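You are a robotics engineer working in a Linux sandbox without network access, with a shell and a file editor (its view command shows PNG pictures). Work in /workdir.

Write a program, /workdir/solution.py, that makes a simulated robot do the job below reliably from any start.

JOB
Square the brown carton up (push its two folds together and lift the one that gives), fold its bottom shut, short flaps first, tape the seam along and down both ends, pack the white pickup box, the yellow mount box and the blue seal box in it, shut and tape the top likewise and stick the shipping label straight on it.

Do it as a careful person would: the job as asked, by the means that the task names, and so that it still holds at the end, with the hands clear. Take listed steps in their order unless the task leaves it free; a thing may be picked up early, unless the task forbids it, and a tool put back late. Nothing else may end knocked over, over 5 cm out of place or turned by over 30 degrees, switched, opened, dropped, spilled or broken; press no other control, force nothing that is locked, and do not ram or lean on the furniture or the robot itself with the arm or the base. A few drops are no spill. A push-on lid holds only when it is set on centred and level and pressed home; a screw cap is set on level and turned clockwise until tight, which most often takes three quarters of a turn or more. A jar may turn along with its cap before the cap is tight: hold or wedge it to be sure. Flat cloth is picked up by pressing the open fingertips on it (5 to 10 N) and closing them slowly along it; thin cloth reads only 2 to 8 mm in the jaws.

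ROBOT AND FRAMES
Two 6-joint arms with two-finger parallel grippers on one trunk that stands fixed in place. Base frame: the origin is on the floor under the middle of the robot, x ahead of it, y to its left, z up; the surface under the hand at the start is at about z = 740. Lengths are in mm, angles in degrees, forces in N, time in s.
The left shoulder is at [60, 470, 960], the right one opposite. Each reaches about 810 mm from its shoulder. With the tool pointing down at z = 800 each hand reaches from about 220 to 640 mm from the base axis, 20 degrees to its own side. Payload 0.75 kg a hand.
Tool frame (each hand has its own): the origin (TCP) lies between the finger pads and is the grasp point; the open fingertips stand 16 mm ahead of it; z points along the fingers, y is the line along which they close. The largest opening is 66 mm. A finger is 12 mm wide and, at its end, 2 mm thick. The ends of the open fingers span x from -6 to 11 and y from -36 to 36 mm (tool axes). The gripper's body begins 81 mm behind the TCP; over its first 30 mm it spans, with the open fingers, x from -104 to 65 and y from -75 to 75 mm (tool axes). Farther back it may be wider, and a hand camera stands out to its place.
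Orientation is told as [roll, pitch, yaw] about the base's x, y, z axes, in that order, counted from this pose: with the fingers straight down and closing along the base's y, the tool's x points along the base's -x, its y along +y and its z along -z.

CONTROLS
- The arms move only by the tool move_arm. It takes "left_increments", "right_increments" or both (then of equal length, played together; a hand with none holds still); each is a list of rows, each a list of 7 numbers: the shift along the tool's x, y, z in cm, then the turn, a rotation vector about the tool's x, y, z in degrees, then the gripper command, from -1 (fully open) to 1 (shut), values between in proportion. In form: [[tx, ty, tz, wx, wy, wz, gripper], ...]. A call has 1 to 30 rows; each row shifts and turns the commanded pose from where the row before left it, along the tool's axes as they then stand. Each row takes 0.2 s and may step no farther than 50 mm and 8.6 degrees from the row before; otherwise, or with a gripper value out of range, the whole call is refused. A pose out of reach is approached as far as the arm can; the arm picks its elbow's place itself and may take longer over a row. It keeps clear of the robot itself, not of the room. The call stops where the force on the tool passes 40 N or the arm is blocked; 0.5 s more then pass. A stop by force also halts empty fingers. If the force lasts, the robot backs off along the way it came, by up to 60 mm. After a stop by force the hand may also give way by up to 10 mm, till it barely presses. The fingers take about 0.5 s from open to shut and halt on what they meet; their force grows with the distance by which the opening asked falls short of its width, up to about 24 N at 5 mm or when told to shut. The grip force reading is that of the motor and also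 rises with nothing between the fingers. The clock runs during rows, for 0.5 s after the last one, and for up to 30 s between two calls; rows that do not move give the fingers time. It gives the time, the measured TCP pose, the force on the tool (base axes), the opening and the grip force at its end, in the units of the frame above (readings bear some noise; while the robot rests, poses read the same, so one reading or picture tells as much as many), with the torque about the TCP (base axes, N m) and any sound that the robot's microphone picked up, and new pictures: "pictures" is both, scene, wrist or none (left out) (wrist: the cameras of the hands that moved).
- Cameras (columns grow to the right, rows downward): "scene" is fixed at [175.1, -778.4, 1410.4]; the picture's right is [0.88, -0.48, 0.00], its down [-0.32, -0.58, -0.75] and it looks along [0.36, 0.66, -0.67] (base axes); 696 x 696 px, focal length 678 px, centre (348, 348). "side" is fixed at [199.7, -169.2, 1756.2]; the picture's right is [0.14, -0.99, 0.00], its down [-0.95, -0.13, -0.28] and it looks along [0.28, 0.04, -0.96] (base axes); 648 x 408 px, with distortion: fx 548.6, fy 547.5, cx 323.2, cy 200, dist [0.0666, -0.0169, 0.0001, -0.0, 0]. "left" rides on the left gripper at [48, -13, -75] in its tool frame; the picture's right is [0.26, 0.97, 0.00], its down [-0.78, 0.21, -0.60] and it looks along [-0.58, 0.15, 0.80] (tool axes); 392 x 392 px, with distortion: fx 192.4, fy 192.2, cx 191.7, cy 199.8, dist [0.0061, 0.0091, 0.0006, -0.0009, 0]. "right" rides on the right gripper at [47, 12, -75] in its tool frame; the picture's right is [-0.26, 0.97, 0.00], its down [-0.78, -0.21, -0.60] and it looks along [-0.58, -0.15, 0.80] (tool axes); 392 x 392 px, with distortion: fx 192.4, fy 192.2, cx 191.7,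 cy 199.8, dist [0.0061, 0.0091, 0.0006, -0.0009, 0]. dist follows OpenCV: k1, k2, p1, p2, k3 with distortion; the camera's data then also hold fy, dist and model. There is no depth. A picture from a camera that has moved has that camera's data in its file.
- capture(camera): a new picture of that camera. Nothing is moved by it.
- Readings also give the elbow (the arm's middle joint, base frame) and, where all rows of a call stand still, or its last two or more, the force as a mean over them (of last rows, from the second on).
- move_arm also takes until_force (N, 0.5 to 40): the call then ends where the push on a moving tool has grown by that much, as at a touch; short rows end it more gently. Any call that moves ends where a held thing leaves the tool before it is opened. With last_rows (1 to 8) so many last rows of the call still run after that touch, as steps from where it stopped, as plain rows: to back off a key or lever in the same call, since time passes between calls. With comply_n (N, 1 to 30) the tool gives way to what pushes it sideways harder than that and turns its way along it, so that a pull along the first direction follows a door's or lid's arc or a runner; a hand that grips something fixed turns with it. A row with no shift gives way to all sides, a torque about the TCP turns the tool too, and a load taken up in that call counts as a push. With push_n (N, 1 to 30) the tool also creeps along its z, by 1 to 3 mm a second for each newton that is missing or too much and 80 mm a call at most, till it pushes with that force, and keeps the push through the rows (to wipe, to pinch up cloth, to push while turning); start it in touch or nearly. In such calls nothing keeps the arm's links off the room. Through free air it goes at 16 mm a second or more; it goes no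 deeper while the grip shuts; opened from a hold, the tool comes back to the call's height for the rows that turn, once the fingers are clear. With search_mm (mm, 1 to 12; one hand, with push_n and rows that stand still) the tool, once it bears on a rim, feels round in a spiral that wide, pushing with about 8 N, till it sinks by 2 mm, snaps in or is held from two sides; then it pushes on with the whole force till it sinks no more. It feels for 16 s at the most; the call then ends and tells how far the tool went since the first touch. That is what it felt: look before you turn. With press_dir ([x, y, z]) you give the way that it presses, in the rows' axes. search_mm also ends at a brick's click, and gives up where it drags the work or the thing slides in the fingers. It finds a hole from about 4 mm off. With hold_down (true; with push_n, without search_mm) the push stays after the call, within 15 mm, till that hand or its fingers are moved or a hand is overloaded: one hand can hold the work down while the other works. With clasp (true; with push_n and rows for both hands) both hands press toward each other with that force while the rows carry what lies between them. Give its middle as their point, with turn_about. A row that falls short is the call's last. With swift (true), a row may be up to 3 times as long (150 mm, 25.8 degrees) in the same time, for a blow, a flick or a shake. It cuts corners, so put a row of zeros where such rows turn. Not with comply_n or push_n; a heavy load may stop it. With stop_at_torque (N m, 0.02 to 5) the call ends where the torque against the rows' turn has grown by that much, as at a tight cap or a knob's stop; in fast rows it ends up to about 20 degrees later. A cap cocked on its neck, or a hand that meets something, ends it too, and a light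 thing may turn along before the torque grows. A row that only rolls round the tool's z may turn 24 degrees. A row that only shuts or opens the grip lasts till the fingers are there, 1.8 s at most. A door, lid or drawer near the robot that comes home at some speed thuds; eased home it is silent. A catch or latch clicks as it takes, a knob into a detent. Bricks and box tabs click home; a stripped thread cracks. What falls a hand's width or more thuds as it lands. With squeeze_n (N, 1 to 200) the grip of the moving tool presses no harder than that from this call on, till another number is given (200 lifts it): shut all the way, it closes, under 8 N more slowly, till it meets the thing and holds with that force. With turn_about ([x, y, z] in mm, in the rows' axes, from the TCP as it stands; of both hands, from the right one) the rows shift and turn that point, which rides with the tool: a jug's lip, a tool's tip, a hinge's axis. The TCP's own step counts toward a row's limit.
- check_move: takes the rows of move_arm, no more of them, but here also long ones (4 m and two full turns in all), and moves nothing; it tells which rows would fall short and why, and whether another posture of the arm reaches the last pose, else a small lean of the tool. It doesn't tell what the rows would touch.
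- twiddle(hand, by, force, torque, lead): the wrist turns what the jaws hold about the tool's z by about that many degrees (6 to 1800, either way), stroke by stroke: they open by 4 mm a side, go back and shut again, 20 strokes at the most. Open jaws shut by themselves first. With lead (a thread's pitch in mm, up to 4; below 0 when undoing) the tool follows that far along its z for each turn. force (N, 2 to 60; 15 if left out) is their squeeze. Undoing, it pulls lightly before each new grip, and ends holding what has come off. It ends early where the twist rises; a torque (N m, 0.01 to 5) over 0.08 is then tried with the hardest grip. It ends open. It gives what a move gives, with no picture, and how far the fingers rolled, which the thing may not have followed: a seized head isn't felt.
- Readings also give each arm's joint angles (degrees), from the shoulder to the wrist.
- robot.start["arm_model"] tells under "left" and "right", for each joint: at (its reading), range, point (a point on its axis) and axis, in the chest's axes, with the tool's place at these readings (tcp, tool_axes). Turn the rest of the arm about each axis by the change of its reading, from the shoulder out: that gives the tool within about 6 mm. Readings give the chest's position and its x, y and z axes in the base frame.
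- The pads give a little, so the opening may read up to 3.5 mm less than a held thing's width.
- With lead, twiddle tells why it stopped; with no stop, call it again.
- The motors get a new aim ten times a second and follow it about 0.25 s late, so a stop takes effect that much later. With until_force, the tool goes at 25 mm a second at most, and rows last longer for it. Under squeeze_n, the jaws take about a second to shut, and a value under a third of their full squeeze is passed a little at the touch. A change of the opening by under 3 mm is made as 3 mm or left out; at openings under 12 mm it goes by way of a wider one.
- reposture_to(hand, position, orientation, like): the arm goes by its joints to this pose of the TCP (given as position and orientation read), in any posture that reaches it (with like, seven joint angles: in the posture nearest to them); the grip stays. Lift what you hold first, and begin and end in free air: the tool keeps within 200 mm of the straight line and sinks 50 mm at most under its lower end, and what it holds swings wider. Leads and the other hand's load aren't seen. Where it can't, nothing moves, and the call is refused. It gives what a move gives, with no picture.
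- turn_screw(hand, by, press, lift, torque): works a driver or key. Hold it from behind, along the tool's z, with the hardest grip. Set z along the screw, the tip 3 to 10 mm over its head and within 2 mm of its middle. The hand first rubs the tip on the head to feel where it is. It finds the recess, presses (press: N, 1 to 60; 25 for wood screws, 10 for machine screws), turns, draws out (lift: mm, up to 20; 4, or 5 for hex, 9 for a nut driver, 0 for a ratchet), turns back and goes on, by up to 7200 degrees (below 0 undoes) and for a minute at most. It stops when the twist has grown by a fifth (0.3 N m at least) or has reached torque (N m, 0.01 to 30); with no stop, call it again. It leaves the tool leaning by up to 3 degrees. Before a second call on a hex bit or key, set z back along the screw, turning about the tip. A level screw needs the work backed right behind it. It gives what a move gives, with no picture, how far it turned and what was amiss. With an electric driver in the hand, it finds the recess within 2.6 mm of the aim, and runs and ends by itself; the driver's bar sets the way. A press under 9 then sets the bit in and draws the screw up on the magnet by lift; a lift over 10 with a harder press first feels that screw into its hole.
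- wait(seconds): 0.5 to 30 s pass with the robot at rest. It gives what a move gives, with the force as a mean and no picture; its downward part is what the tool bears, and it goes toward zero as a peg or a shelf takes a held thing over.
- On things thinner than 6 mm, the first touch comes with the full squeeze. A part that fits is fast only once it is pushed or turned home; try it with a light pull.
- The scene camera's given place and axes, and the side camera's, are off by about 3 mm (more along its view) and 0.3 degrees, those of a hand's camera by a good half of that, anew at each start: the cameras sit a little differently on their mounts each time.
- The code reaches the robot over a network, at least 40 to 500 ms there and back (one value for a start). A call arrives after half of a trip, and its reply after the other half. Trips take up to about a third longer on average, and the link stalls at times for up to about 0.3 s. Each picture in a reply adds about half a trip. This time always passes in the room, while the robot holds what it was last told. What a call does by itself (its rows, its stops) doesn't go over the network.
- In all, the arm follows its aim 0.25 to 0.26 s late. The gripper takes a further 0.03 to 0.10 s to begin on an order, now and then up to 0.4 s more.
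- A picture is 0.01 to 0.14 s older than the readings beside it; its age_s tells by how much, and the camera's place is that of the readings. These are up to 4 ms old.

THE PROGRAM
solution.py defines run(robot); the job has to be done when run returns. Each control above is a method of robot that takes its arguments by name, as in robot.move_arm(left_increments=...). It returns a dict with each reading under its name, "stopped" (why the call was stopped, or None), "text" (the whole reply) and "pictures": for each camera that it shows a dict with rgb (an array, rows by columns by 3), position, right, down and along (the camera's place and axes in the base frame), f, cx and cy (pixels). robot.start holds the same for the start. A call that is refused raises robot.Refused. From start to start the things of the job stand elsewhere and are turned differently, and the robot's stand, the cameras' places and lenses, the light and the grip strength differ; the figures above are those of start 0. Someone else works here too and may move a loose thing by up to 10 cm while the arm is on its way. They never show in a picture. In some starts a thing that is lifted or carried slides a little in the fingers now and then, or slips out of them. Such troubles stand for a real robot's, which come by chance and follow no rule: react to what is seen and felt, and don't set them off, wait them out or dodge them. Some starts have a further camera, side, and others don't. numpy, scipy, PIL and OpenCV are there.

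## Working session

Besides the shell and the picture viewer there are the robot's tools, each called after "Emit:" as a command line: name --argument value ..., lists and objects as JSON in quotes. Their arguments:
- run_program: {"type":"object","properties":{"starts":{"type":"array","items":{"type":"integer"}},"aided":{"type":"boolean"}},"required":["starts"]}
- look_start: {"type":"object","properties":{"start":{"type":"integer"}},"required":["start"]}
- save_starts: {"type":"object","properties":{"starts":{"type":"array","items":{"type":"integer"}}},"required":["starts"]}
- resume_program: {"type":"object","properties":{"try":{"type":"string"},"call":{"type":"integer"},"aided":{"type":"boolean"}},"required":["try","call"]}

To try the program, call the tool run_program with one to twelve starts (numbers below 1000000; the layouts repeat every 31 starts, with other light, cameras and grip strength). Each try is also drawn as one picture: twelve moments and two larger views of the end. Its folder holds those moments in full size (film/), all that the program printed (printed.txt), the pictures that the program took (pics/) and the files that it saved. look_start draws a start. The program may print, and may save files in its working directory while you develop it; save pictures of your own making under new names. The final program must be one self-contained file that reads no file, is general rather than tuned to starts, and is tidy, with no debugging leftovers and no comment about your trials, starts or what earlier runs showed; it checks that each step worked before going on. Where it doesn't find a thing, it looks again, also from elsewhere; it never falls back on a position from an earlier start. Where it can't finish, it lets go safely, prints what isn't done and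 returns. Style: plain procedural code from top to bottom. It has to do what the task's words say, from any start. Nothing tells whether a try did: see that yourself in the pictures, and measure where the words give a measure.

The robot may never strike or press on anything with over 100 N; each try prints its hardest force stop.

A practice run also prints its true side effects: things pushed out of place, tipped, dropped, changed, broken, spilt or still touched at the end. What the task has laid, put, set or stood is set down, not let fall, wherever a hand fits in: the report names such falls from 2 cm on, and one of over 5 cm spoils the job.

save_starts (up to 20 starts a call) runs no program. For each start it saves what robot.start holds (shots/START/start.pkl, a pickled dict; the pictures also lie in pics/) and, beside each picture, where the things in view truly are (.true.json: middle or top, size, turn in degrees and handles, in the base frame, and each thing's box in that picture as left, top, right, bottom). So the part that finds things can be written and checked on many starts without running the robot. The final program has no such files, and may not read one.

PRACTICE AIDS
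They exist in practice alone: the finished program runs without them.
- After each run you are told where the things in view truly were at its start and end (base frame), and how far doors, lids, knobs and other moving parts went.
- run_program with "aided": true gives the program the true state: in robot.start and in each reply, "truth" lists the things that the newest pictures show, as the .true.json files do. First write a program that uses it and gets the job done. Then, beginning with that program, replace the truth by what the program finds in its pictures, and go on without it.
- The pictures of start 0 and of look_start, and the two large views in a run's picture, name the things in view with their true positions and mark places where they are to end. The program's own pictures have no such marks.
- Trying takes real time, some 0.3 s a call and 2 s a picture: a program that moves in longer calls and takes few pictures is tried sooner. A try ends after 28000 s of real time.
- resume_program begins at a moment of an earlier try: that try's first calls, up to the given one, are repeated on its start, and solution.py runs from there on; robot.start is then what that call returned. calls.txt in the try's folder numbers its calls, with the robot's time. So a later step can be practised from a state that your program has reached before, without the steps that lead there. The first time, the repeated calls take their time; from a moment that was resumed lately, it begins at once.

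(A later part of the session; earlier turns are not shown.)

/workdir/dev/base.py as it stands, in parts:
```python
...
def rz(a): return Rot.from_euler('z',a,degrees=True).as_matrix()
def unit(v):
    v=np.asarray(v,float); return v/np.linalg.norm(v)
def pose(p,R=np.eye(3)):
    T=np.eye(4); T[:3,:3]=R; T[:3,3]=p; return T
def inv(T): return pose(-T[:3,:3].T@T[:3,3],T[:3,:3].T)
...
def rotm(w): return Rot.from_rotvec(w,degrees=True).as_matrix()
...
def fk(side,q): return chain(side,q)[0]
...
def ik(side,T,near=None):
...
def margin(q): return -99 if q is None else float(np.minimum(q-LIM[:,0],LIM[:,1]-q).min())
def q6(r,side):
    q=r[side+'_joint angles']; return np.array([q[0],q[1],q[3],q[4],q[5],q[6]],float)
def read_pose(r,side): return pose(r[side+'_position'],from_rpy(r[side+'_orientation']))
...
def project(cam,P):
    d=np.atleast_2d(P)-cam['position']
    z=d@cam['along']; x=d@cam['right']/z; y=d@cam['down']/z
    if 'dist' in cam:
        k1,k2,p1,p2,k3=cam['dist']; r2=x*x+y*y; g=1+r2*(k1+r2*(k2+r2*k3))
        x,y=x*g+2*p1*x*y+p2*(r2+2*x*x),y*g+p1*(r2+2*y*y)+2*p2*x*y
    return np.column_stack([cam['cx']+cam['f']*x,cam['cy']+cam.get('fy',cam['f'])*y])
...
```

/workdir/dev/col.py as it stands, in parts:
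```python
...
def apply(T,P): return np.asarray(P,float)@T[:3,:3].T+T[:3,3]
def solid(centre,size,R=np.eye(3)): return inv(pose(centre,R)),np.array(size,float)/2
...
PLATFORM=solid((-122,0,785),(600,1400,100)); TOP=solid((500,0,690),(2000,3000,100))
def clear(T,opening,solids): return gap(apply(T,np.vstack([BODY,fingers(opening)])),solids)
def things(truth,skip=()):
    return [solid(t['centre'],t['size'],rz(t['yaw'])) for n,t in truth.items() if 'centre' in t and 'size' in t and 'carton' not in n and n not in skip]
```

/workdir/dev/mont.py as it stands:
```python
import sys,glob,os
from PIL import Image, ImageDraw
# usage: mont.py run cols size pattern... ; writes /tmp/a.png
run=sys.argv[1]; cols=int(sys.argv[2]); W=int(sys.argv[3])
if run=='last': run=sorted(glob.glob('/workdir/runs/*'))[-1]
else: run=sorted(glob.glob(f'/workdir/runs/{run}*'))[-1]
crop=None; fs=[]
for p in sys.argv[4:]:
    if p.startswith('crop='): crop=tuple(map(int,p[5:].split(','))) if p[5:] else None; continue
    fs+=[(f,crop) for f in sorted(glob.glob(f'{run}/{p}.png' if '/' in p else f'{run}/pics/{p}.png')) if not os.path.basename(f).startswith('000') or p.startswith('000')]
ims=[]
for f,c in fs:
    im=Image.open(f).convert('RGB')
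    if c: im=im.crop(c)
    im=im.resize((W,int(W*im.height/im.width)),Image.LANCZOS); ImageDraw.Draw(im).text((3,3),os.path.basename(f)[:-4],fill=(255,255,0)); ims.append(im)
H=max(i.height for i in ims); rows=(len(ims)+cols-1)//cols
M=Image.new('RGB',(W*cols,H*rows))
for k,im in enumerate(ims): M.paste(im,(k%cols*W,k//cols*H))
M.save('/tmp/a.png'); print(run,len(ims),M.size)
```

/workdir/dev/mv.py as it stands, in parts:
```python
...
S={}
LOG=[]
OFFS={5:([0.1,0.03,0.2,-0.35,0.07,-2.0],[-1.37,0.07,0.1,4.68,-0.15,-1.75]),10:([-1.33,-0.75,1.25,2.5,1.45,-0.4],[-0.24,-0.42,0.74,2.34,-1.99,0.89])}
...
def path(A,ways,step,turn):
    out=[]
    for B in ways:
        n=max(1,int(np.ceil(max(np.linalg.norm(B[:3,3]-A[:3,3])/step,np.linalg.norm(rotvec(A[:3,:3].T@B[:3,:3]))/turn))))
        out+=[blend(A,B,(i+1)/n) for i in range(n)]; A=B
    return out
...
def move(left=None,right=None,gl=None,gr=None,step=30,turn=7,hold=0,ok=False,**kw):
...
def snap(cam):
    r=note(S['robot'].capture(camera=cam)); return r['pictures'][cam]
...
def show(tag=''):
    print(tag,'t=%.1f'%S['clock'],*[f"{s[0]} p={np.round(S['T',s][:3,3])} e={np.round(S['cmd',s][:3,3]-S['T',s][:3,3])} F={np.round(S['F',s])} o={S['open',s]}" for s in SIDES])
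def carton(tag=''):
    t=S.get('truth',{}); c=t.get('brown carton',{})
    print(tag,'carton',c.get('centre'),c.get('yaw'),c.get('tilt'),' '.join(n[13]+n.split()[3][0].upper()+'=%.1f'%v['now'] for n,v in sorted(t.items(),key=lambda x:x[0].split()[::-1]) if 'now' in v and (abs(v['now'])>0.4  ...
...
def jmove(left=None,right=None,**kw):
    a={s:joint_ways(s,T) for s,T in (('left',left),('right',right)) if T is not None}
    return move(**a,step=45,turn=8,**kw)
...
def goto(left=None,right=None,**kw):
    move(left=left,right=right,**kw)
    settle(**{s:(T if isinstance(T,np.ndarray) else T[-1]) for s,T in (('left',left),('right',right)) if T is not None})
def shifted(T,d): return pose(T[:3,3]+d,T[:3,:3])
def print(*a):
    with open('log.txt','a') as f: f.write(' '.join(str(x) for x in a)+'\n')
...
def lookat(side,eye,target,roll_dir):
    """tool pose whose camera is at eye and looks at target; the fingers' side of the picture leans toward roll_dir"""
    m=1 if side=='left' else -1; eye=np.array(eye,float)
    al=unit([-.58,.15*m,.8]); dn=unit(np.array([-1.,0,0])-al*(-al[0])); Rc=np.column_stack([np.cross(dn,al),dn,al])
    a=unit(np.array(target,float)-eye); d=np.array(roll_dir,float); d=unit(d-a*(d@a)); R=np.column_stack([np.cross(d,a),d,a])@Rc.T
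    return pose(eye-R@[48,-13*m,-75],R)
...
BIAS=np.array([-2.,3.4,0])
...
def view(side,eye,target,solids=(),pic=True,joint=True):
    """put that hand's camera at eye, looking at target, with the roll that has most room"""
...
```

View /tmp/a.png

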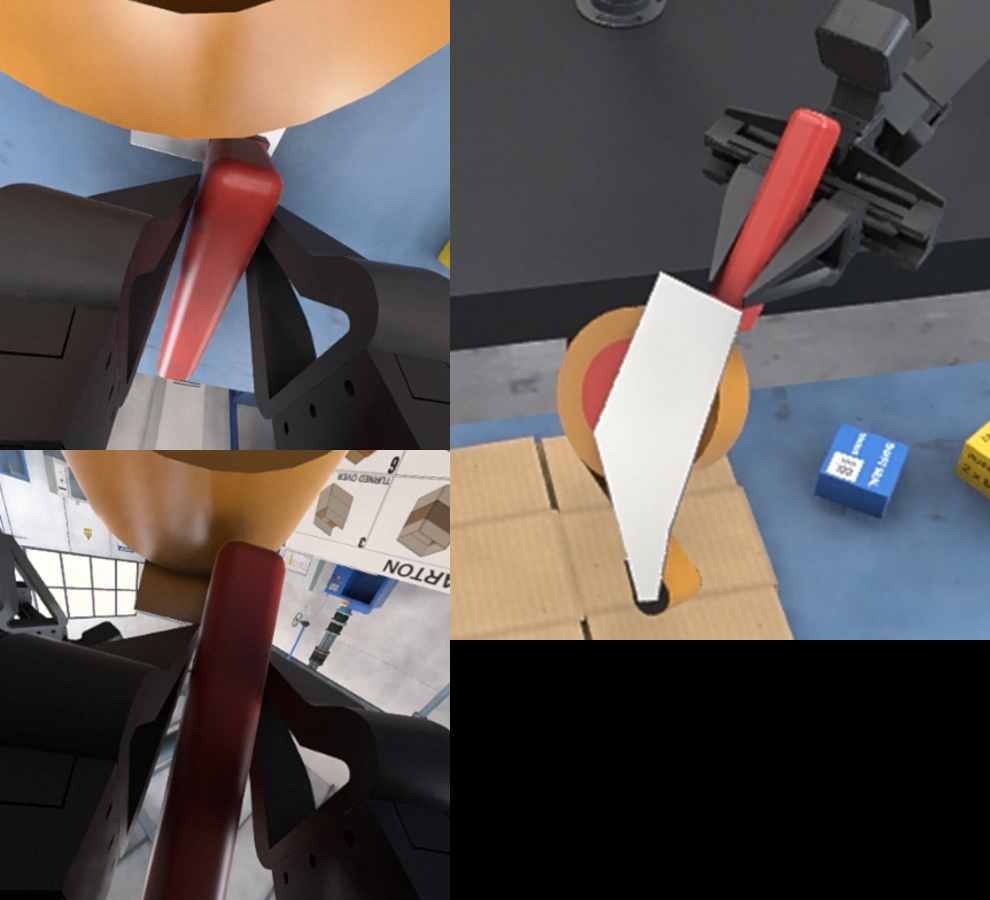

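```bash
cd /workdir
cat runs/024_start10/calls.txt | tail -18 | cut -c1-150; cat > dev/gun.py <<'EOF'
from mv import *
ROLLER=np.array([146,-48,0.])
def gun_in_tool():
    snap('scene'); t=S['truth']['red tape gun']; I=inv(S['T','left'])
    c=apply(I,np.array(t['centre'])+BIAS); h=apply(I,np.array(t['handles'][0])+BIAS); d=c-h
    a=np.degrees(np.arctan2(d[2],d[0])); b=np.degrees(np.arctan2(-d[1],np.hypot(d[0],d[2])))-np.degrees(np.arctan2(18,93))
    print('gun pitch %.1f inplane %.1f'%(a,b),'handle',h)
    R=ry(-a)@np.diag([1.,-1,-1])@rz(b)
    S['gun']=pose(h-R@[-93,-18,0],R); return S['gun']
def gun_pose(p,az,lean):
    """gun frame with roller centre at p, travelling toward az, handle leading by lean"""
    R=rz(az)@np.column_stack([[0,0,-1.],[-1.,0,0],[0,1.,0]])@rz(lean)
    return pose(np.array(p,float)-R@ROLLER,R)
def held(p,az,lean): return gun_pose(p,az,lean)@inv(S['gun'])
def roller(): return apply(S['T','left']@S['gun'],ROLLER)
EOF
cat > solution.py <<'EOF'
import sys; sys.path.insert(0,'/workdir/dev')
from gun import *
S['resume']='024'
@guard
def run(robot):
    gun_in_tool(); sol=things(S['truth'],['red tape gun'])
    p=np.array([380,-110,764.]); t=unit([1,1,0]); L=20
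    move(left=held(p+[0,0,110],45,L),step=20,turn=5); gun_in_tool(); move(left=held(p+[0,0,60],45,L))
    view('right',(360,-290,850),p+t*30+[0,0,20],sol)
    for dz in (40,25,15,5,-5,-15):
        move(left=held(p+[0,0,dz],45,L),step=8); show(f'dz {dz} {roller()}')
    snap('right'); gun_in_tool()
    T=S['cmd','left']
    for d in (20,50,100):
        move(left=shifted(T,t*d),step=8); show(f'd {d} {roller()}'); snap('right'); carton()
    gun_in_tool()
    move(left=shifted(T,t*110+[0,0,70]),step=8); show(f'up {roller()}'); snap('right'); gun_in_tool(); carton()
    print(list(S['truth']))
EOF
python - <<'EOF'
import sys; sys.path.insert(0,'/workdir/dev')
from gun import *
for l in (0,30): 
    G=gun_pose((0,0,0),0,l); print(G.round(2), np.linalg.det(G[:3,:3]), apply(G,[-93,-18,0]))
EOF
```

```text
14 27.8 s move_arm
15 28.8 s move_arm
16 28.8 s capture
17 28.9 s capture
18 35.5 s move_arm
19 37.5 s move_arm
20 37.5 s capture
21 38.7 s move_arm
22 42.5 s move_arm
23 42.6 s capture
24 43.8 s move_arm
25 50.3 s move_arm
26 52.1 s move_arm
27 52.1 s capture
28 53.3 s move_arm
29 56.1 s move_arm
30 56.1 s capture
31 57.4 s move_arm
```

Emit:
resume_program --try "024_start10" --call 17 --aided true

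```text
start 10: the program ran to its end; ended at 29 s after 1 calls; force stops 0; side effects: pack gun is still touched; picture: runs/025_start10/film.png
truly, at the start (base frame, mm): white pickup box middle [309.0, -508.0, 757.0], turned -71.0 degrees; brown carton inside top [344.0, -109.0, 818.0], turned -87.0 degrees; yellow mount box middle [366.0, 218.0, 760.0], turned 34.0 degrees; blue seal box middle [341.0, 96.0, 755.0], turned -35.0 degrees; shipping label middle [568.0, -398.0, 815.0], turned -95.0 degrees; brown carton left bottom flap middle [302.0, -76.0, 748.0], turned to 0.0 degrees (shut 90.0, open 0.0); brown carton left wall middle [387.0, -72.0, 748.0], turned to 2.0 degrees (shut 90.0, open 0.0); brown carton front bottom flap middle [300.0, -111.0, 742.0], turned to 0.0 degrees (shut 90.0, open 0.0); brown carton left top flap middle [471.0, -67.0, 748.0], turned to 0.0 degrees (shut 90.0, open 0.0); brown carton front top flap middle [477.0, -102.0, 742.0], turned to 0.0 degrees (shut 90.0, open 0.0); brown carton back wall middle [396.0, -256.0, 751.0], turned to 178.0 degrees (shut 90.0, open 0.0); brown carton back bottom flap middle [307.0, -261.0, 751.0], turned to 0.0 degrees (shut 90.0, open 0.0); brown carton back top flap middle [484.0, -252.0, 751.0], turned to 0.0 degrees (shut 90.0, open 0.0); label feeder middle [594.0, -400.0, 777.0], turned -95.0 degrees; red tape gun middle [549.0, 230.0, 769.0], turned -78.0 degrees
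truly, at the end (base frame, mm): white pickup box middle [309.0, -508.0, 757.0], turned -71.0 degrees; brown carton inside top [344.0, -109.0, 818.0], turned -87.0 degrees; yellow mount box middle [366.0, 218.0, 760.0], turned 34.0 degrees; blue seal box middle [341.0, 96.0, 755.0], turned -35.0 degrees; shipping label middle [568.0, -398.0, 815.0], turned -95.0 degrees; red tape gun middle [416.0, -79.0, 1004.0], turned -45.0 degrees; brown carton left wall middle [387.0, -72.0, 748.0], turned to 2.0 degrees (shut 90.0, open 0.0); brown carton left top flap middle [471.0, -67.0, 748.0], turned to 0.0 degrees (shut 90.0, open 0.0); brown carton front top flap middle [477.0, -102.0, 742.0], turned to 0.0 degrees (shut 90.0, open 0.0); brown carton left bottom flap middle [302.0, -76.0, 748.0], turned to 0.0 degrees (shut 90.0, open 0.0); brown carton back wall middle [396.0, -256.0, 751.0], turned to 178.0 degrees (shut 90.0, open 0.0); brown carton back bottom flap middle [307.0, -261.0, 751.0], turned to 0.0 degrees (shut 90.0, open 0.0); brown carton front bottom flap middle [300.0, -111.0, 742.0], turned to 0.0 degrees (shut 90.0, open 0.0); brown carton back top flap middle [484.0, -252.0, 751.0], turned to 0.0 degrees (shut 90.0, open 0.0); label feeder middle [594.0, -400.0, 777.0], turned -95.0 degrees; leaflet middle [771.0, -66.0, 873.0], turned -93.0 degrees
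truly, parts that move: brown carton left bottom flap turns from 90 (shut) to 0 (open) degrees: 0 at the start, 0 to 0 on the way, 0 at the end; brown carton left wall turns from 90 (shut) to 0 (open) degrees: 2 at the start, 2 to 2 on the way, 2 at the end; brown carton front bottom flap turns from 90 (shut) to 0 (open) degrees: 0 at the start, 0 to 0 on the way, 0 at the end; brown carton left top flap turns from 90 (shut) to 0 (open) degrees: 0 at the start, 0 to 0 on the way, 0 at the end; brown carton front top flap turns from 90 (shut) to 0 (open) degrees: 0 at the start, 0 to 0 on the way, 0 at the end; brown carton back wall turns from 90 (shut) to 0 (open) degrees: 178 at the start, 178 to 178 on the way, 178 at the end; brown carton back bottom flap turns from 90 (shut) to 0 (open) degrees: 0 at the start, 0 to 0 on the way, 0 at the end; brown carton back top flap turns from 90 (shut) to 0 (open) degrees: 0 at the start, 0 to 0 on the way, 0 at the end
```

```bash
cd /workdir; rm -f log.txt; dev/l | cut -c1-170; python dev/mont.py last 3 460 '0*_right' '0*_scene'
```

```text
/workdir/runs/025_start10
gun pitch 40.6 inplane -0.3 handle [-21.    1.3 -33.3]
ERROR [('run', 8), ('move', 54)] RuntimeError('left cannot reach [ 415.  -86. 1074.] [  57.    28.2   63.6  182.6  -32.5 -160.8]')
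/workdir/runs/025_start10 1 (1380, 460)
```

```bash
cd /workdir; sed -i 's/move(left=held(p+\[0,0,110\],45,L),step=20,turn=5);/move(left=joint_ways("left",held(p+[0,0,110],45,L)),step=20,turn=5);/' solution.py; sed -i "s/^    L=pickle.load.*/    L=pickle.load(open(sorted(glob.glob(f'\/workdir\/runs\/{sys.argv[1]}*'))[-1]+'\/log.pkl','rb')); c=float(sys.argv[2]); st=dict(L[-1]['r'] if c<0 else [l for l in L if l['r']['clock']<=c+0.05][-1]['r']); st['truth']=st.get('truth') or json.load(open(sorted(glob.glob(f'\/workdir\/runs\/{sys.argv[1]}*\/pics\/*scene.true.json')+glob.glob('\/workdir\/shots\/10\/pics\/*scene.true.json'))[0]))['things']/" dev/dry.py; python - <<'EOF'
import sys; sys.path.insert(0,'/workdir/dev')
import builtins
from gun import *
S['gun']=pose([0,0,0],ry(-40)@np.diag([1.,-1,-1])); S['gun'][:3,3]=np.array([-21,1,-33])-S['gun'][:3,:3]@[-93,-18,0]
for p in [(380,-110,874),(380,-110,764),(450,-40,764),(450,-40,860)]:
  for L in (0,20,60,90):
    T=held(p,45,L); builtins.print(p,L,T[:3,3],ik('left',T))
EOF
```

```text
(380, -110, 874) 0 [ 366.4 -140.3 1075.7] [ 68.5  42.3  35.6 -21.5  56.4  27.8]
(380, -110, 874) 20 [ 416.5  -90.1 1074.1] [56.4 30.8 57.6  5.8 38.9 18.1]
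(380, -110, 874) 60 [ 500.9   -5.8 1001.7] [ 35.1  35.1  75.4  84.1  43.1 -34.1]
(380, -110, 874) 90 [531.   24.3 905. ] [ 28.5  54.1  73.4 -68.  -64.  137.4]
(380, -110, 764) 0 [ 366.4 -140.3  965.7] [ 68.5  41.6  58.1 -30.6  36.8  40.9]
(380, -110, 764) 20 [416.5 -90.1 964.1] [56.4 34.3 72.9 10.6 20.3 12.7]
(380, -110, 764) 60 [500.9  -5.8 891.7] [ 35.1  45.6  79.2 -80.7 -43.6 125. ]
(380, -110, 764) 90 [531.   24.3 795. ] [ 28.5  70.1  64.4 -65.1 -66.8 130.3]
(450, -40, 764) 0 [436.4 -70.3 965.7] [ 58.2  34.5  70.9 -22.4  27.2  28.7]
(450, -40, 764) 20 [486.5 -20.1 964.1] [ 45.1  32.3  76.4  33.9  23.  -16. ]
(450, -40, 764) 60 [570.9  64.2 891.7] [ 24.5  50.2  69.8  88.7  52.2 -47.7]
(450, -40, 764) 90 [601.   94.3 795. ] [ 18.7  77.6  47.1 -76.  -70.7 142.9]
(450, -40, 860) 0 [ 436.4  -70.3 1061.7] [ 58.2  31.7  57.1 -14.8  42.9  19.5]
(450, -40, 860) 20 [ 486.5  -20.1 1060.1] [45.1 28.4 64.4 21.1 37.4 -1.4]
(450, -40, 860) 60 [570.9  64.2 987.7] [ 24.5  41.5  66.6  79.7  53.4 -32.9]
(450, -40, 860) 90 [601.   94.3 891. ] [ 18.7  62.8  57.7 -77.4 -69.8 147.2]
```

Emit:
resume_program --try "024_start10" --call 17 --aided true

```text
start 10: the program ran to its end; ended at 52 s after 24 calls; force stops 0; side effects: pack gun is still touched; picture: runs/026_start10/film.png
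truly, at the start (base frame, mm): white pickup box middle [309.0, -508.0, 757.0], turned -71.0 degrees; brown carton inside top [344.0, -109.0, 818.0], turned -87.0 degrees; yellow mount box middle [366.0, 218.0, 760.0], turned 34.0 degrees; blue seal box middle [341.0, 96.0, 755.0], turned -35.0 degrees; shipping label middle [568.0, -398.0, 815.0], turned -95.0 degrees; brown carton left bottom flap middle [302.0, -76.0, 748.0], turned to 0.0 degrees (shut 90.0, open 0.0); brown carton left wall middle [387.0, -72.0, 748.0], turned to 2.0 degrees (shut 90.0, open 0.0); brown carton front bottom flap middle [300.0, -111.0, 742.0], turned to 0.0 degrees (shut 90.0, open 0.0); brown carton left top flap middle [471.0, -67.0, 748.0], turned to 0.0 degrees (shut 90.0, open 0.0); brown carton front top flap middle [477.0, -102.0, 742.0], turned to 0.0 degrees (shut 90.0, open 0.0); brown carton back wall middle [396.0, -256.0, 751.0], turned to 178.0 degrees (shut 90.0, open 0.0); brown carton back bottom flap middle [307.0, -261.0, 751.0], turned to 0.0 degrees (shut 90.0, open 0.0); brown carton back top flap middle [484.0, -252.0, 751.0], turned to 0.0 degrees (shut 90.0, open 0.0); label feeder middle [594.0, -400.0, 777.0], turned -95.0 degrees; red tape gun middle [549.0, 230.0, 769.0], turned -78.0 degrees
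truly, at the end (base frame, mm): white pickup box middle [309.0, -508.0, 757.0], turned -71.0 degrees; brown carton inside top [344.0, -109.0, 818.0], turned -87.0 degrees; yellow mount box middle [366.0, 218.0, 760.0], turned 34.0 degrees; blue seal box middle [341.0, 96.0, 755.0], turned -35.0 degrees; shipping label middle [568.0, -398.0, 815.0], turned -95.0 degrees; red tape gun middle [460.0, -30.0, 941.0], turned -143.0 degrees; brown carton back wall middle [396.0, -256.0, 751.0], turned to 178.0 degrees (shut 90.0, open 0.0); brown carton back bottom flap middle [307.0, -261.0, 751.0], turned to 0.0 degrees (shut 90.0, open 0.0); brown carton back top flap middle [485.0, -252.0, 751.0], turned to 0.0 degrees (shut 90.0, open 0.0); brown carton front bottom flap middle [300.0, -111.0, 742.0], turned to 0.0 degrees (shut 90.0, open 0.0); brown carton left wall middle [387.0, -72.0, 748.0], turned to 2.0 degrees (shut 90.0, open 0.0); brown carton left bottom flap middle [302.0, -76.0, 748.0], turned to 0.0 degrees (shut 90.0, open 0.0); brown carton front top flap middle [477.0, -102.0, 742.0], turned to -0.0 degrees (shut 90.0, open 0.0); brown carton left top flap middle [471.0, -67.0, 748.0], turned to 0.4 degrees (shut 90.0, open 0.0); label feeder middle [594.0, -400.0, 777.0], turned -95.0 degrees; leaflet middle [771.0, -66.0, 873.0], turned -93.0 degrees
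truly, parts that move: brown carton left bottom flap turns from 90 (shut) to 0 (open) degrees: 0 at the start, 0 to 0 on the way, 0 at the end; brown carton left wall turns from 90 (shut) to 0 (open) degrees: 2 at the start, 2 to 2 on the way, 2 at the end; brown carton front bottom flap turns from 90 (shut) to 0 (open) degrees: 0 at the start, 0 to 0 on the way, 0 at the end; brown carton left top flap turns from 90 (shut) to 0 (open) degrees: 0 at the start, 0 to 0.4 on the way, 0.4 at the end; brown carton front top flap turns from 90 (shut) to 0 (open) degrees: 0 at the start, 0 to 0 on the way, -0 at the end; brown carton back wall turns from 90 (shut) to 0 (open) degrees: 178 at the start, 178 to 178 on the way, 178 at the end; brown carton back bottom flap turns from 90 (shut) to 0 (open) degrees: 0 at the start, 0 to 0 on the way, 0 at the end; brown carton back top flap turns from 90 (shut) to 0 (open) degrees: 0 at the start, 0 to 0 on the way, 0 at the end
```

```bash
cd /workdir; rm -f log.txt; dev/l | cut -c1-170; python dev/mont.py last 3 460 '0*_right' 
```

```text
/workdir/runs/026_start10
gun pitch 40.6 inplane -0.3 handle [-21.    1.5 -33.6]
gun pitch 39.9 inplane -1.1 handle [-21.    0.6 -35. ]
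dz 40 [ 379.3 -105.5  801.7] t=39.1 l p=[ 416.  -91. 1001.] e=[ 1. -1.  2.] F=[ 0. -1.  1.] o=21.6 r p=[ 375. -204.  827.] e=[-3. -1. -4.] F=[ 2. -0.  2.] o=65.9
dz 25 [ 379.1 -105.8  786.4] t=40.1 l p=[416. -91. 986.] e=[ 1. -0.  2.] F=[-0. -1.  1.] o=21.6 r p=[ 375. -204.  826.] e=[-3. -1. -4.] F=[2. 1. 3.] o=65.9
dz 15 [ 378.6 -105.6  776.8] t=41.1 l p=[415. -91. 976.] e=[ 2. -0.  2.] F=[-1. -0. -1.] o=21.6 r p=[ 375. -204.  826.] e=[-3. -1. -4.] F=[ 2. -0.  3.] o=65.9
dz 5 [ 378.9 -105.7  767.4] t=42.0 l p=[415. -91. 967.] e=[ 2. -1.  1.] F=[-1. -1.  1.] o=21.6 r p=[ 375. -204.  826.] e=[-3. -1. -4.] F=[2. 0. 3.] o=65.9
dz -5 [ 379.  -107.1  760. ] t=43.0 l p=[416. -91. 959.] e=[ 2. -1. -1.] F=[ 0. -1.  2.] o=21.6 r p=[ 375. -204.  826.] e=[-3. -1. -4.] F=[2. 0. 2.] o=65.9
dz -15 [ 381.4 -112.8  759.7] t=43.9 l p=[417. -93. 959.] e=[ -0.   1. -11.] F=[ 0. -0.  6.] o=21.6 r p=[ 375. -204.  826.] e=[-3. -1. -4.] F=[1. 1. 2.] o=65.9
gun pitch 39.7 inplane -0.4 handle [-21.7   0.5 -35.1]
d 20 [ 384.7 -111.4  760.8] t=45.3 l p=[428. -84. 957.] e=[ 3.  6. -9.] F=[ 4. -8.  5.] o=21.6 r p=[ 375. -204.  826.] e=[-3. -1. -4.] F=[ 0. -0.  2.] o=65.9
 carton None None None lW=2.0 back [396.0, -256.0, 751.0]
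d 50 [407.  -90.8 760.2] t=46.8 l p=[450. -62. 956.] e=[ 3.  6. -8.] F=[ 6. -8.  4.] o=21.6 r p=[ 375. -204.  826.] e=[-3. -1. -4.] F=[1. 0. 4.] o=65.9
 carton None None None lW=2.0 back [396.0, -256.0, 751.0]
d 100 [440.8 -53.9 759.2] t=48.8 l p=[485. -26. 955.] e=[ 3.  5. -7.] F=[ 1. -2.  4.] o=21.6 r p=[ 374. -204.  826.] e=[-2. -1. -3.] F=[0. 0. 4.] o=65.9
 carton None None None lW=2.0 back [396.0, -256.0, 751.0]
gun pitch 40.2 inplane -0.7 handle [-21.6   0.3 -33.9]
up [449.2 -25.2 787.7] t=51.3 l p=[493. -13. 986.] e=[ 2. -1. 32.] F=[  2.  -4. -10.] o=21.6 r p=[ 374. -204.  825.] e=[-2. -1. -3.] F=[0. 1. 2.] o=65.9
gun pitch 39.6 inplane -0.5 handle [-22.9   1.6 -34.2]
 carton None None None lW=2.0 back [396.0, -256.0, 751.0]
['white pickup box', 'brown carton inside', 'yellow mount box', 'blue seal box', 'shipping label', 'red tape gun', 'brown carton back wall', 'brown carton back bottom fla
/workdir/runs/026_start10 6 (1380, 920)
```

View /tmp/a.png

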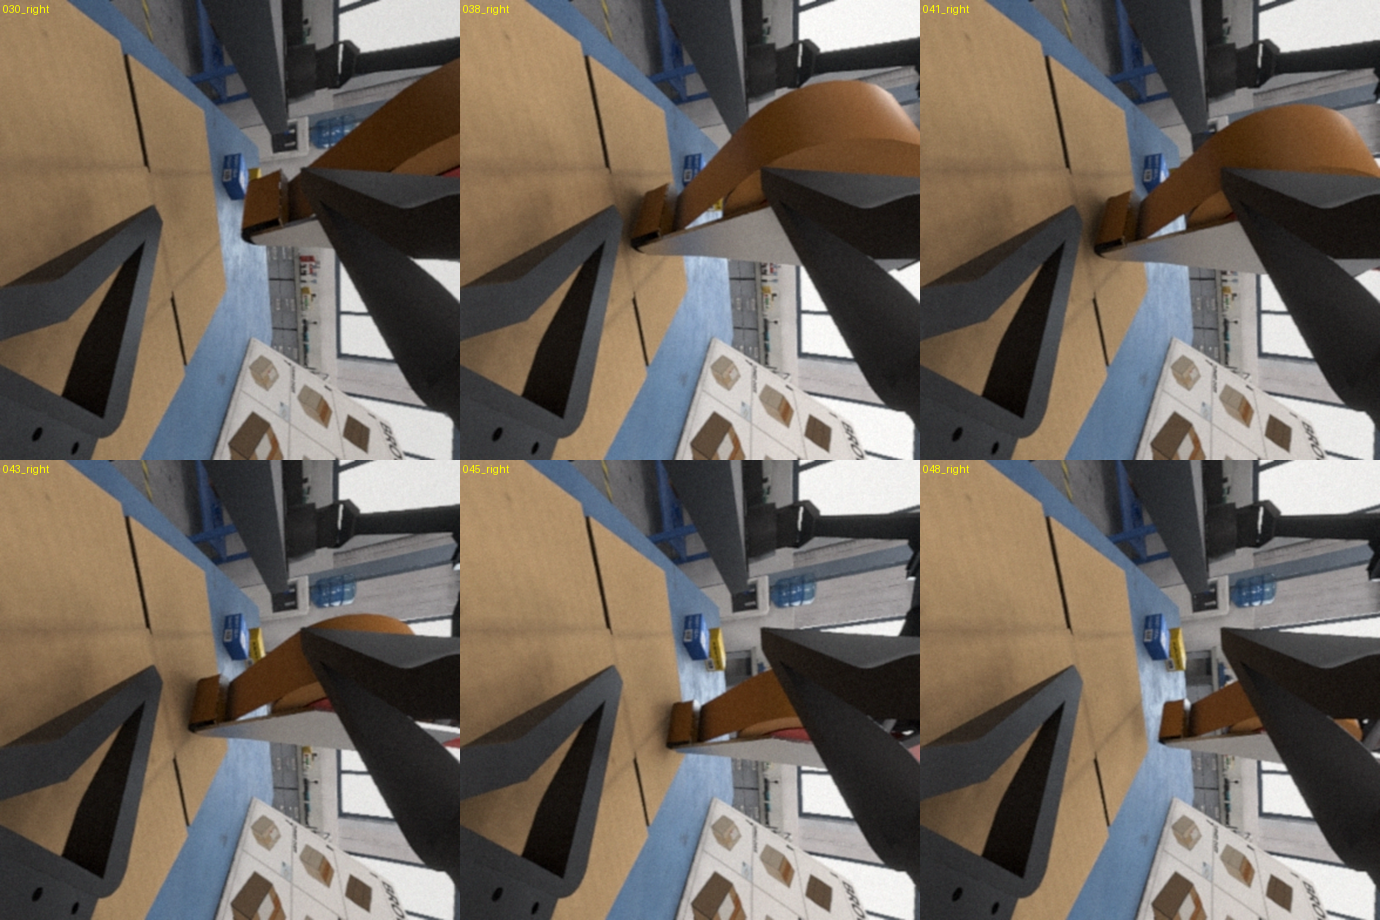

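```bash
cd /workdir
cat > solution.py <<'EOF'
import sys; sys.path.insert(0,'/workdir/dev')
from mv import *
@guard
def run(robot):
    G=pose(np.array([549.,230,769])+BIAS,rz(-78))
    sol=[solid(apply(G,(40,8,0)),(110,110,66),rz(-78)),solid(apply(G,(120,-35,0)),(80,56,60),rz(-78))]+things(S['truth'],['red tape gun'])
    for eye,tgt in [((135,-35,105),(135,-35,0)),((120,-20,110),(120,-20,0)),((190,20,60),(138,-32,0)),((215,-50,50),(138,-32,0)),((150,-120,60),(138,-32,0))]:
        best=None; e=apply(G,eye); t=apply(G,tgt)
        for a in range(-180,180,15):
            for up in (0,10,20,30):
                T=lookat('left',e,t,rotm(unit(t-e)*a)@[0.01,0,-1.]); T=pose(e,rotm(-T[:3,1]*up)@T[:3,:3])@pose([-48,13,75]); q=ik('left',T)
                if margin(q)<5: continue
                c=clear(T,66,[PLATFORM,TOP,*sol]); sc=min(c,15)+up/10-abs(q[5])/100
                if c>7 and (best is None or sc>best[0]): best=(sc,T)
        if best is None: print('skip',eye); continue
        jmove(left=shifted(best[1],[0,0,70])); goto(left=best[1]); r=move(gl=-1,pictures='wrist'); LOG[-1]['pic']=r['pictures'].get('left'); LOG[-1]['side']='left'; move(left=shifted(best[1],[0,0,80]))
EOF
python dev/dry.py 10; cat /tmp/dry/log.txt
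```

```text
DRY ok 7 s
skip (135, -35, 105)
skip (120, -20, 110)
skip (190, 20, 60)
skip (215, -50, 50)
```

```bash
cd /workdir; sed -i 's/for eye,tgt in .*/for eye,tgt in [((135,-35,135),(135,-35,0)),((120,-20,140),(120,-20,0)),((200,40,90),(138,-32,0)),((245,-50,70),(138,-32,0)),((150,-150,70),(138,-32,0))]:/; s/for up in (0,10,20,30)/for up in (-30,-20,-10,0,10,20,30)/; s/+up\/10//' solution.py; python dev/dry.py 10; cat /tmp/dry/log.txt
```

```text
DRY ok 26 s
skip (200, 40, 90)
skip (245, -50, 70)
```

Emit:
run_program --starts '[10]' --aided true

```text
start 10: the program ran to its end; ended at 27 s after 17 calls; force stops 0; side effects: none; picture: runs/027_start10/film.png
truly, at the start (base frame, mm): white pickup box middle [309.0, -508.0, 757.0], turned -71.0 degrees; brown carton inside top [344.0, -109.0, 818.0], turned -87.0 degrees; yellow mount box middle [366.0, 218.0, 760.0], turned 34.0 degrees; blue seal box middle [341.0, 96.0, 755.0], turned -35.0 degrees; shipping label middle [568.0, -398.0, 815.0], turned -95.0 degrees; brown carton left bottom flap middle [302.0, -76.0, 748.0], turned to 0.0 degrees (shut 90.0, open 0.0); brown carton left wall middle [387.0, -72.0, 748.0], turned to 2.0 degrees (shut 90.0, open 0.0); brown carton front bottom flap middle [300.0, -111.0, 742.0], turned to 0.0 degrees (shut 90.0, open 0.0); brown carton left top flap middle [471.0, -67.0, 748.0], turned to 0.0 degrees (shut 90.0, open 0.0); brown carton front top flap middle [477.0, -102.0, 742.0], turned to 0.0 degrees (shut 90.0, open 0.0); brown carton back wall middle [396.0, -256.0, 751.0], turned to 178.0 degrees (shut 90.0, open 0.0); brown carton back bottom flap middle [307.0, -261.0, 751.0], turned to 0.0 degrees (shut 90.0,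 open 0.0); brown carton back top flap middle [484.0, -252.0, 751.0], turned to 0.0 degrees (shut 90.0, open 0.0); label feeder middle [594.0, -400.0, 777.0], turned -95.0 degrees; red tape gun middle [549.0, 230.0, 769.0], turned -78.0 degrees
truly, at the end (base frame, mm): white pickup box middle [309.0, -508.0, 757.0], turned -71.0 degrees; brown carton inside top [344.0, -109.0, 818.0], turned -87.0 degrees; yellow mount box middle [366.0, 218.0, 760.0], turned 34.0 degrees; blue seal box middle [341.0, 96.0, 755.0], turned -35.0 degrees; shipping label middle [568.0, -398.0, 815.0], turned -95.0 degrees; brown carton left top flap middle [471.0, -67.0, 748.0], turned to 0.0 degrees (shut 90.0, open 0.0); red tape gun middle [549.0, 230.0, 769.0], turned -78.0 degrees; brown carton front top flap middle [477.0, -102.0, 742.0], turned to 0.0 degrees (shut 90.0, open 0.0); brown carton left wall middle [387.0, -72.0, 748.0], turned to 2.0 degrees (shut 90.0, open 0.0); leaflet middle [771.0, -66.0, 873.0], turned -93.0 degrees; brown carton left bottom flap middle [302.0, -76.0, 748.0], turned to 0.0 degrees (shut 90.0, open 0.0); brown carton front bottom flap middle [300.0, -111.0, 742.0], turned to 0.0 degrees (shut 90.0, open 0.0); brown carton back top flap middle [484.0, -252.0, 751.0], turned to 0.0 degrees (shut 90.0, open 0.0); brown carton back wall middle [396.0, -256.0, 751.0], turned to 178.0 degrees (shut 90.0, open 0.0); brown carton back bottom flap middle [307.0, -261.0, 751.0], turned to 0.0 degrees (shut 90.0, open 0.0); label feeder middle [594.0, -400.0, 777.0], turned -95.0 degrees
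truly, parts that move: brown carton left bottom flap turns from 90 (shut) to 0 (open) degrees: 0 at the start, 0 to 0 on the way, 0 at the end; brown carton left wall turns from 90 (shut) to 0 (open) degrees: 2 at the start, 2 to 2 on the way, 2 at the end; brown carton front bottom flap turns from 90 (shut) to 0 (open) degrees: 0 at the start, 0 to 0 on the way, 0 at the end; brown carton left top flap turns from 90 (shut) to 0 (open) degrees: 0 at the start, 0 to 0 on the way, 0 at the end; brown carton front top flap turns from 90 (shut) to 0 (open) degrees: 0 at the start, 0 to 0 on the way, 0 at the end; brown carton back wall turns from 90 (shut) to 0 (open) degrees: 178 at the start, 178 to 178 on the way, 178 at the end; brown carton back bottom flap turns from 90 (shut) to 0 (open) degrees: 0 at the start, 0 to 0 on the way, 0 at the end; brown carton back top flap turns from 90 (shut) to 0 (open) degrees: 0 at the start, 0 to 0 on the way, 0 at the end
```

```bash
cd /workdir; dev/l | cut -c1-170; python dev/mont.py last 2 700 '0*_left' 
```

```text
/workdir/runs/027_start10
skip (200, 40, 90)
skip (245, -50, 70)
/workdir/runs/027_start10 3 (1400, 1400)
```

View /tmp/a.png

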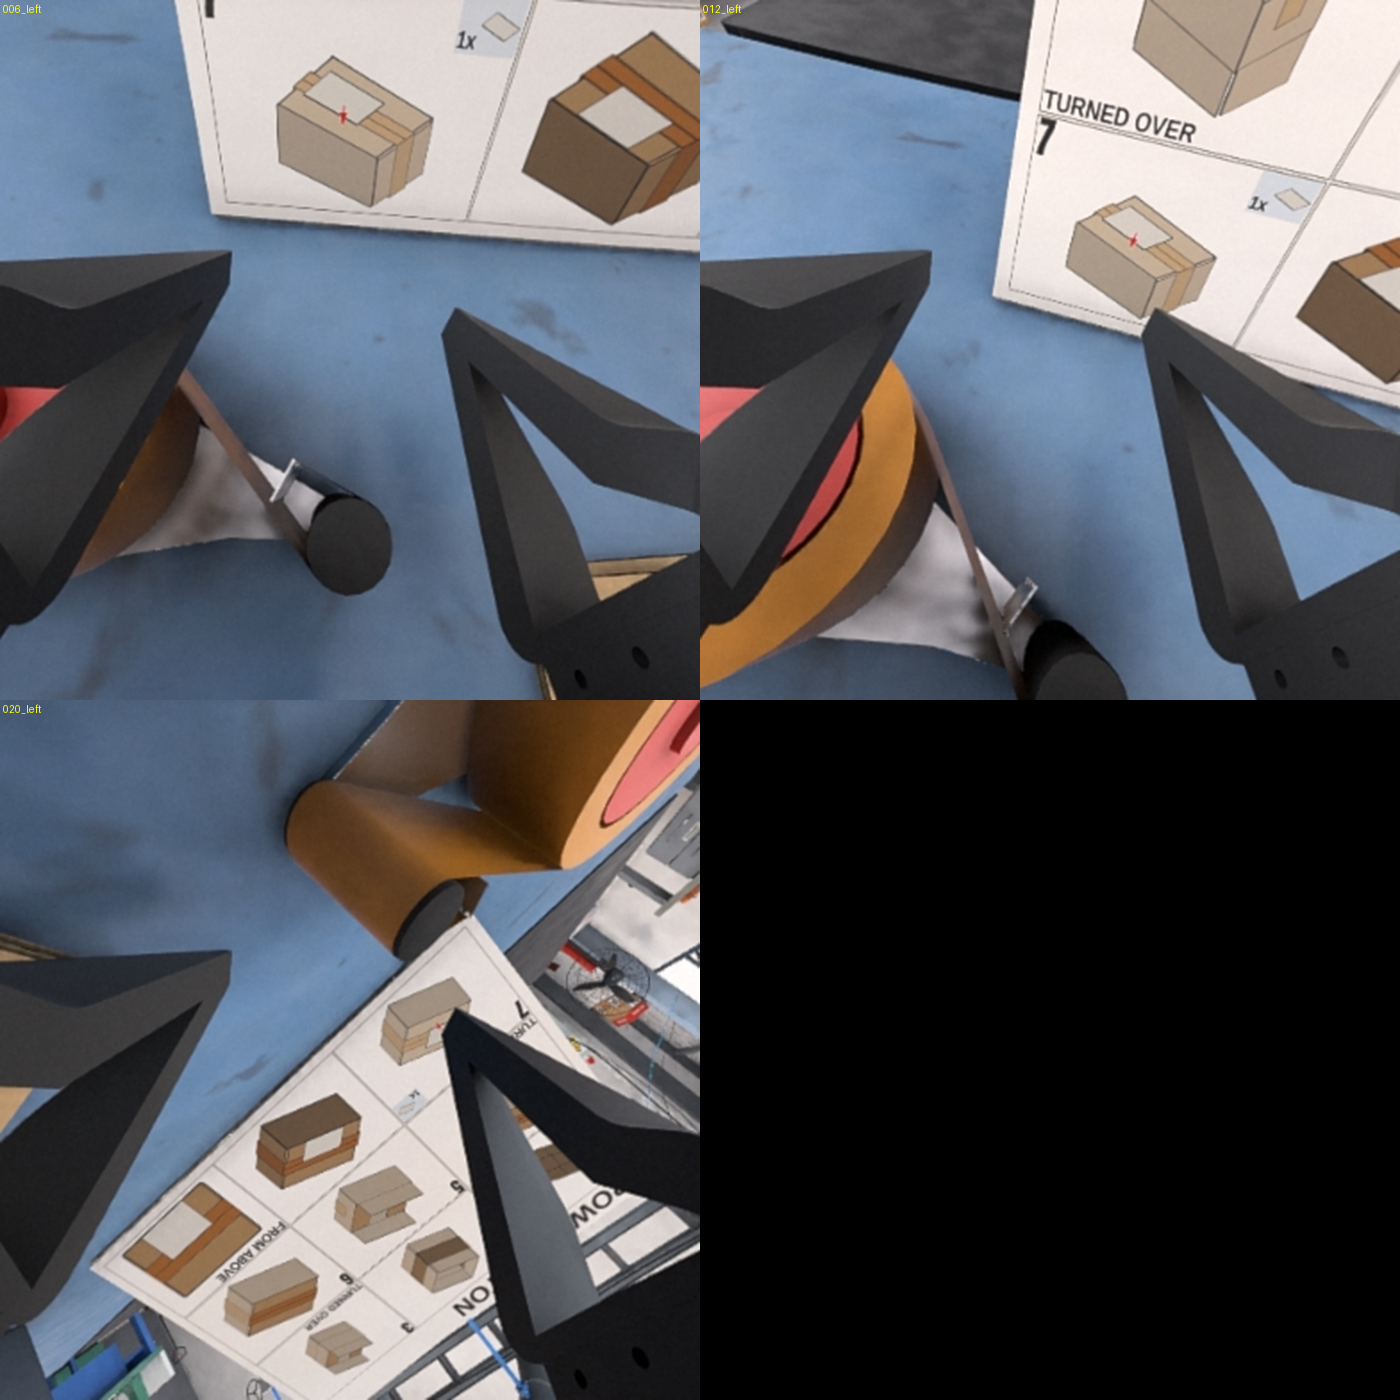

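```bash
cd /workdir; sed -n 1,80p dev/cal3.py; cat > /tmp/w.py <<'EOF'
import sys; sys.path.insert(0,'/workdir/dev')
from col import *
from mv import OFFS
from PIL import Image
import glob
def truecam(cam,r,side,off):
    q=ik(side,read_pose(r,side),q6(r,side)); D=fk(side,q+off)@inv(read_pose(r,side)); c=dict(cam)
    c['position']=apply(D,cam['position'])
    for k in ('right','down','along'): c[k]=D[:3,:3]@np.array(cam[k])
    return c
G=pose(np.array([549.,230,769])+[-2,3.4,0],rz(-78))
L=[l for l in pickle.load(open(glob.glob('runs/027*')[0]+'/log.pkl','rb')) if l.get('pic')]+[l for l in pickle.load(open(glob.glob('runs/023*')[0]+'/log.pkl','rb')) if l.get('pic')]
ims=[]
for l in [L[0],L[1],L[3],L[5]]:
    c=truecam(l['pic'],l['r'],'left',np.array(OFFS[10][0]))
    k=6 if l is L[0] or l is L[1] else 2; x0,y0=(70,20) if k==6 else (-170,150)
    X,Y=np.meshgrid(np.arange(660)/k+x0,y0-np.arange(600)/k)
    px=project(c,apply(G,np.c_[X.ravel(),Y.ravel(),np.full(X.size,25 if l is not L[5] else 15)])).reshape(600,660,2).astype(np.float32)
    im=cv2.remap(c['rgb'],px[...,0],px[...,1],cv2.INTER_CUBIC)
    st=10 if k==6 else 50
    for x in range(-200,200,st):
        for y in range(-200,200,st): cv2.circle(im,(int((x-x0)*k),int((y0-y)*k)),3 if x%50==0 and y%50==0 else 1,(255,255,0),-1)
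    ims.append(im)
Image.fromarray(np.vstack([np.hstack(ims[:2]),np.hstack(ims[2:])])).save('/tmp/a.png')
EOF
python /tmp/w.py
```

```text
from vis import *
np.set_printoptions(precision=2,suppress=True,linewidth=170)
def grav(side,q):
    T,p,a=chain(side,q)
    ms=[(0.8,(p[1]+p[2])/2,1),(0.35,p[2]*0.6+p[3]*0.4,2),(0.4,p[2]*0.2+p[3]*0.8,3),(0.2,p[3]+T[:3,2]*40,4),(0.7,T[:3,3]+T[:3,:3]@[-15,0,-90],5)]
    return np.array([sum(np.cross((c-p[i])/1000,[0,0,-9.81*m])@a[i] for m,c,k in ms if k>=i) for i in range(6)])
def views(run):
    V=[]
    for l in pickle.load(open(f'/workdir/runs/{run}/log.pkl','rb')):
        if 'pic' not in l: continue
        s=l['side']; T=read_pose(l['r'],s); q=ik(s,T,q6(l['r'],s))
        V.append(dict(side=s,cam=l['pic'],T=T,q=q,g=grav(s,q),e=ik(s,l['cmd'][s],q)-q,score=brownness(l['pic']['rgb']),blind=finger_mask(l['pic'],l['r'][s+'_opening'],T)))
    return V
def true_cam(v,x,mode):
    k=0 if v['side']=='left' else 1
    dq=x[k*6:k*6+6].copy()
    if 'c' in mode: dq+=x[27:33]*(v['g']-[0,7.5,4,0,0.3,0])
    if 'p' in mode: dq+=x[33:39]*np.tanh(v['g']/0.03)*[0,0,0,1,1,1]
    if 'f' in mode: dq+=x[39:45]*np.tanh(v['e']/0.1)
    T=fk(v['side'],v['q']+dq)
    if 'm' in mode: m=x[15+k*6:21+k*6]; T=T@pose([48,0,-75])@pose(m[:3],rotm(m[3:]))@pose([-48,0,75])
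    return carried(v['cam'],T@inv(v['T']))
def solve(V,c0,mode,x=None,reaches=(22,12,6,3,2.5),fix=False):
    blocks=list(carton_blocks(2).values())
    if x is None: x=np.zeros(45)
    C=lambda x:pose([c0[0]+x[12],c0[1]+x[13],TABLE+CARD],rz(c0[2]+x[14]))
    sd=np.r_[[4]*12,[0.3,0.3,0.1] if fix else [20,20,5],[1.5,1.5,1.5,.15,.15,.15]*2,[1]*18]
    for reach in reaches:
        obs=[]
        for v in V:
            cam=carried(true_cam(v,x,mode),inv(C(x))); P,n,_=outline(cam,blocks); e,ok=find_edges(cam,v['score'],P,n,reach,v['blind'])
            obs.append((v,P[ok],n[ok],e[ok]))
        f=lambda x:np.concatenate([((project(true_cam(v,x,mode),apply(C(x),P))-e)*n).sum(1) for v,P,n,e in obs]+[x/sd*2])
        sol=least_squares(f,x,loss='soft_l1',f_scale=0.6,max_nfev=12); x=sol.x
    return x,np.median(np.abs(sol.fun)),np.percentile(np.abs(sol.fun),90),obs,C(x)
if __name__=='__main__':
  for run in ['004_start5','004_start36']:
    V=views(run); x=None
    for mode in ['','m','mcpf']:
        x,r,r9,obs,C=solve(V,(460,35,-90),mode,x,(22,12,6,3,2.5) if x is None else (3,2.5))
        print(run,mode,'res %.2f %.2f'%(r,r9),x[:6],x[6:12],'carton',x[12:15])
        if mode=='mcpf': print('  mount',x[15:27],'\n  c',x[27:33],'p',x[33:39],'f',x[39:45])
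```

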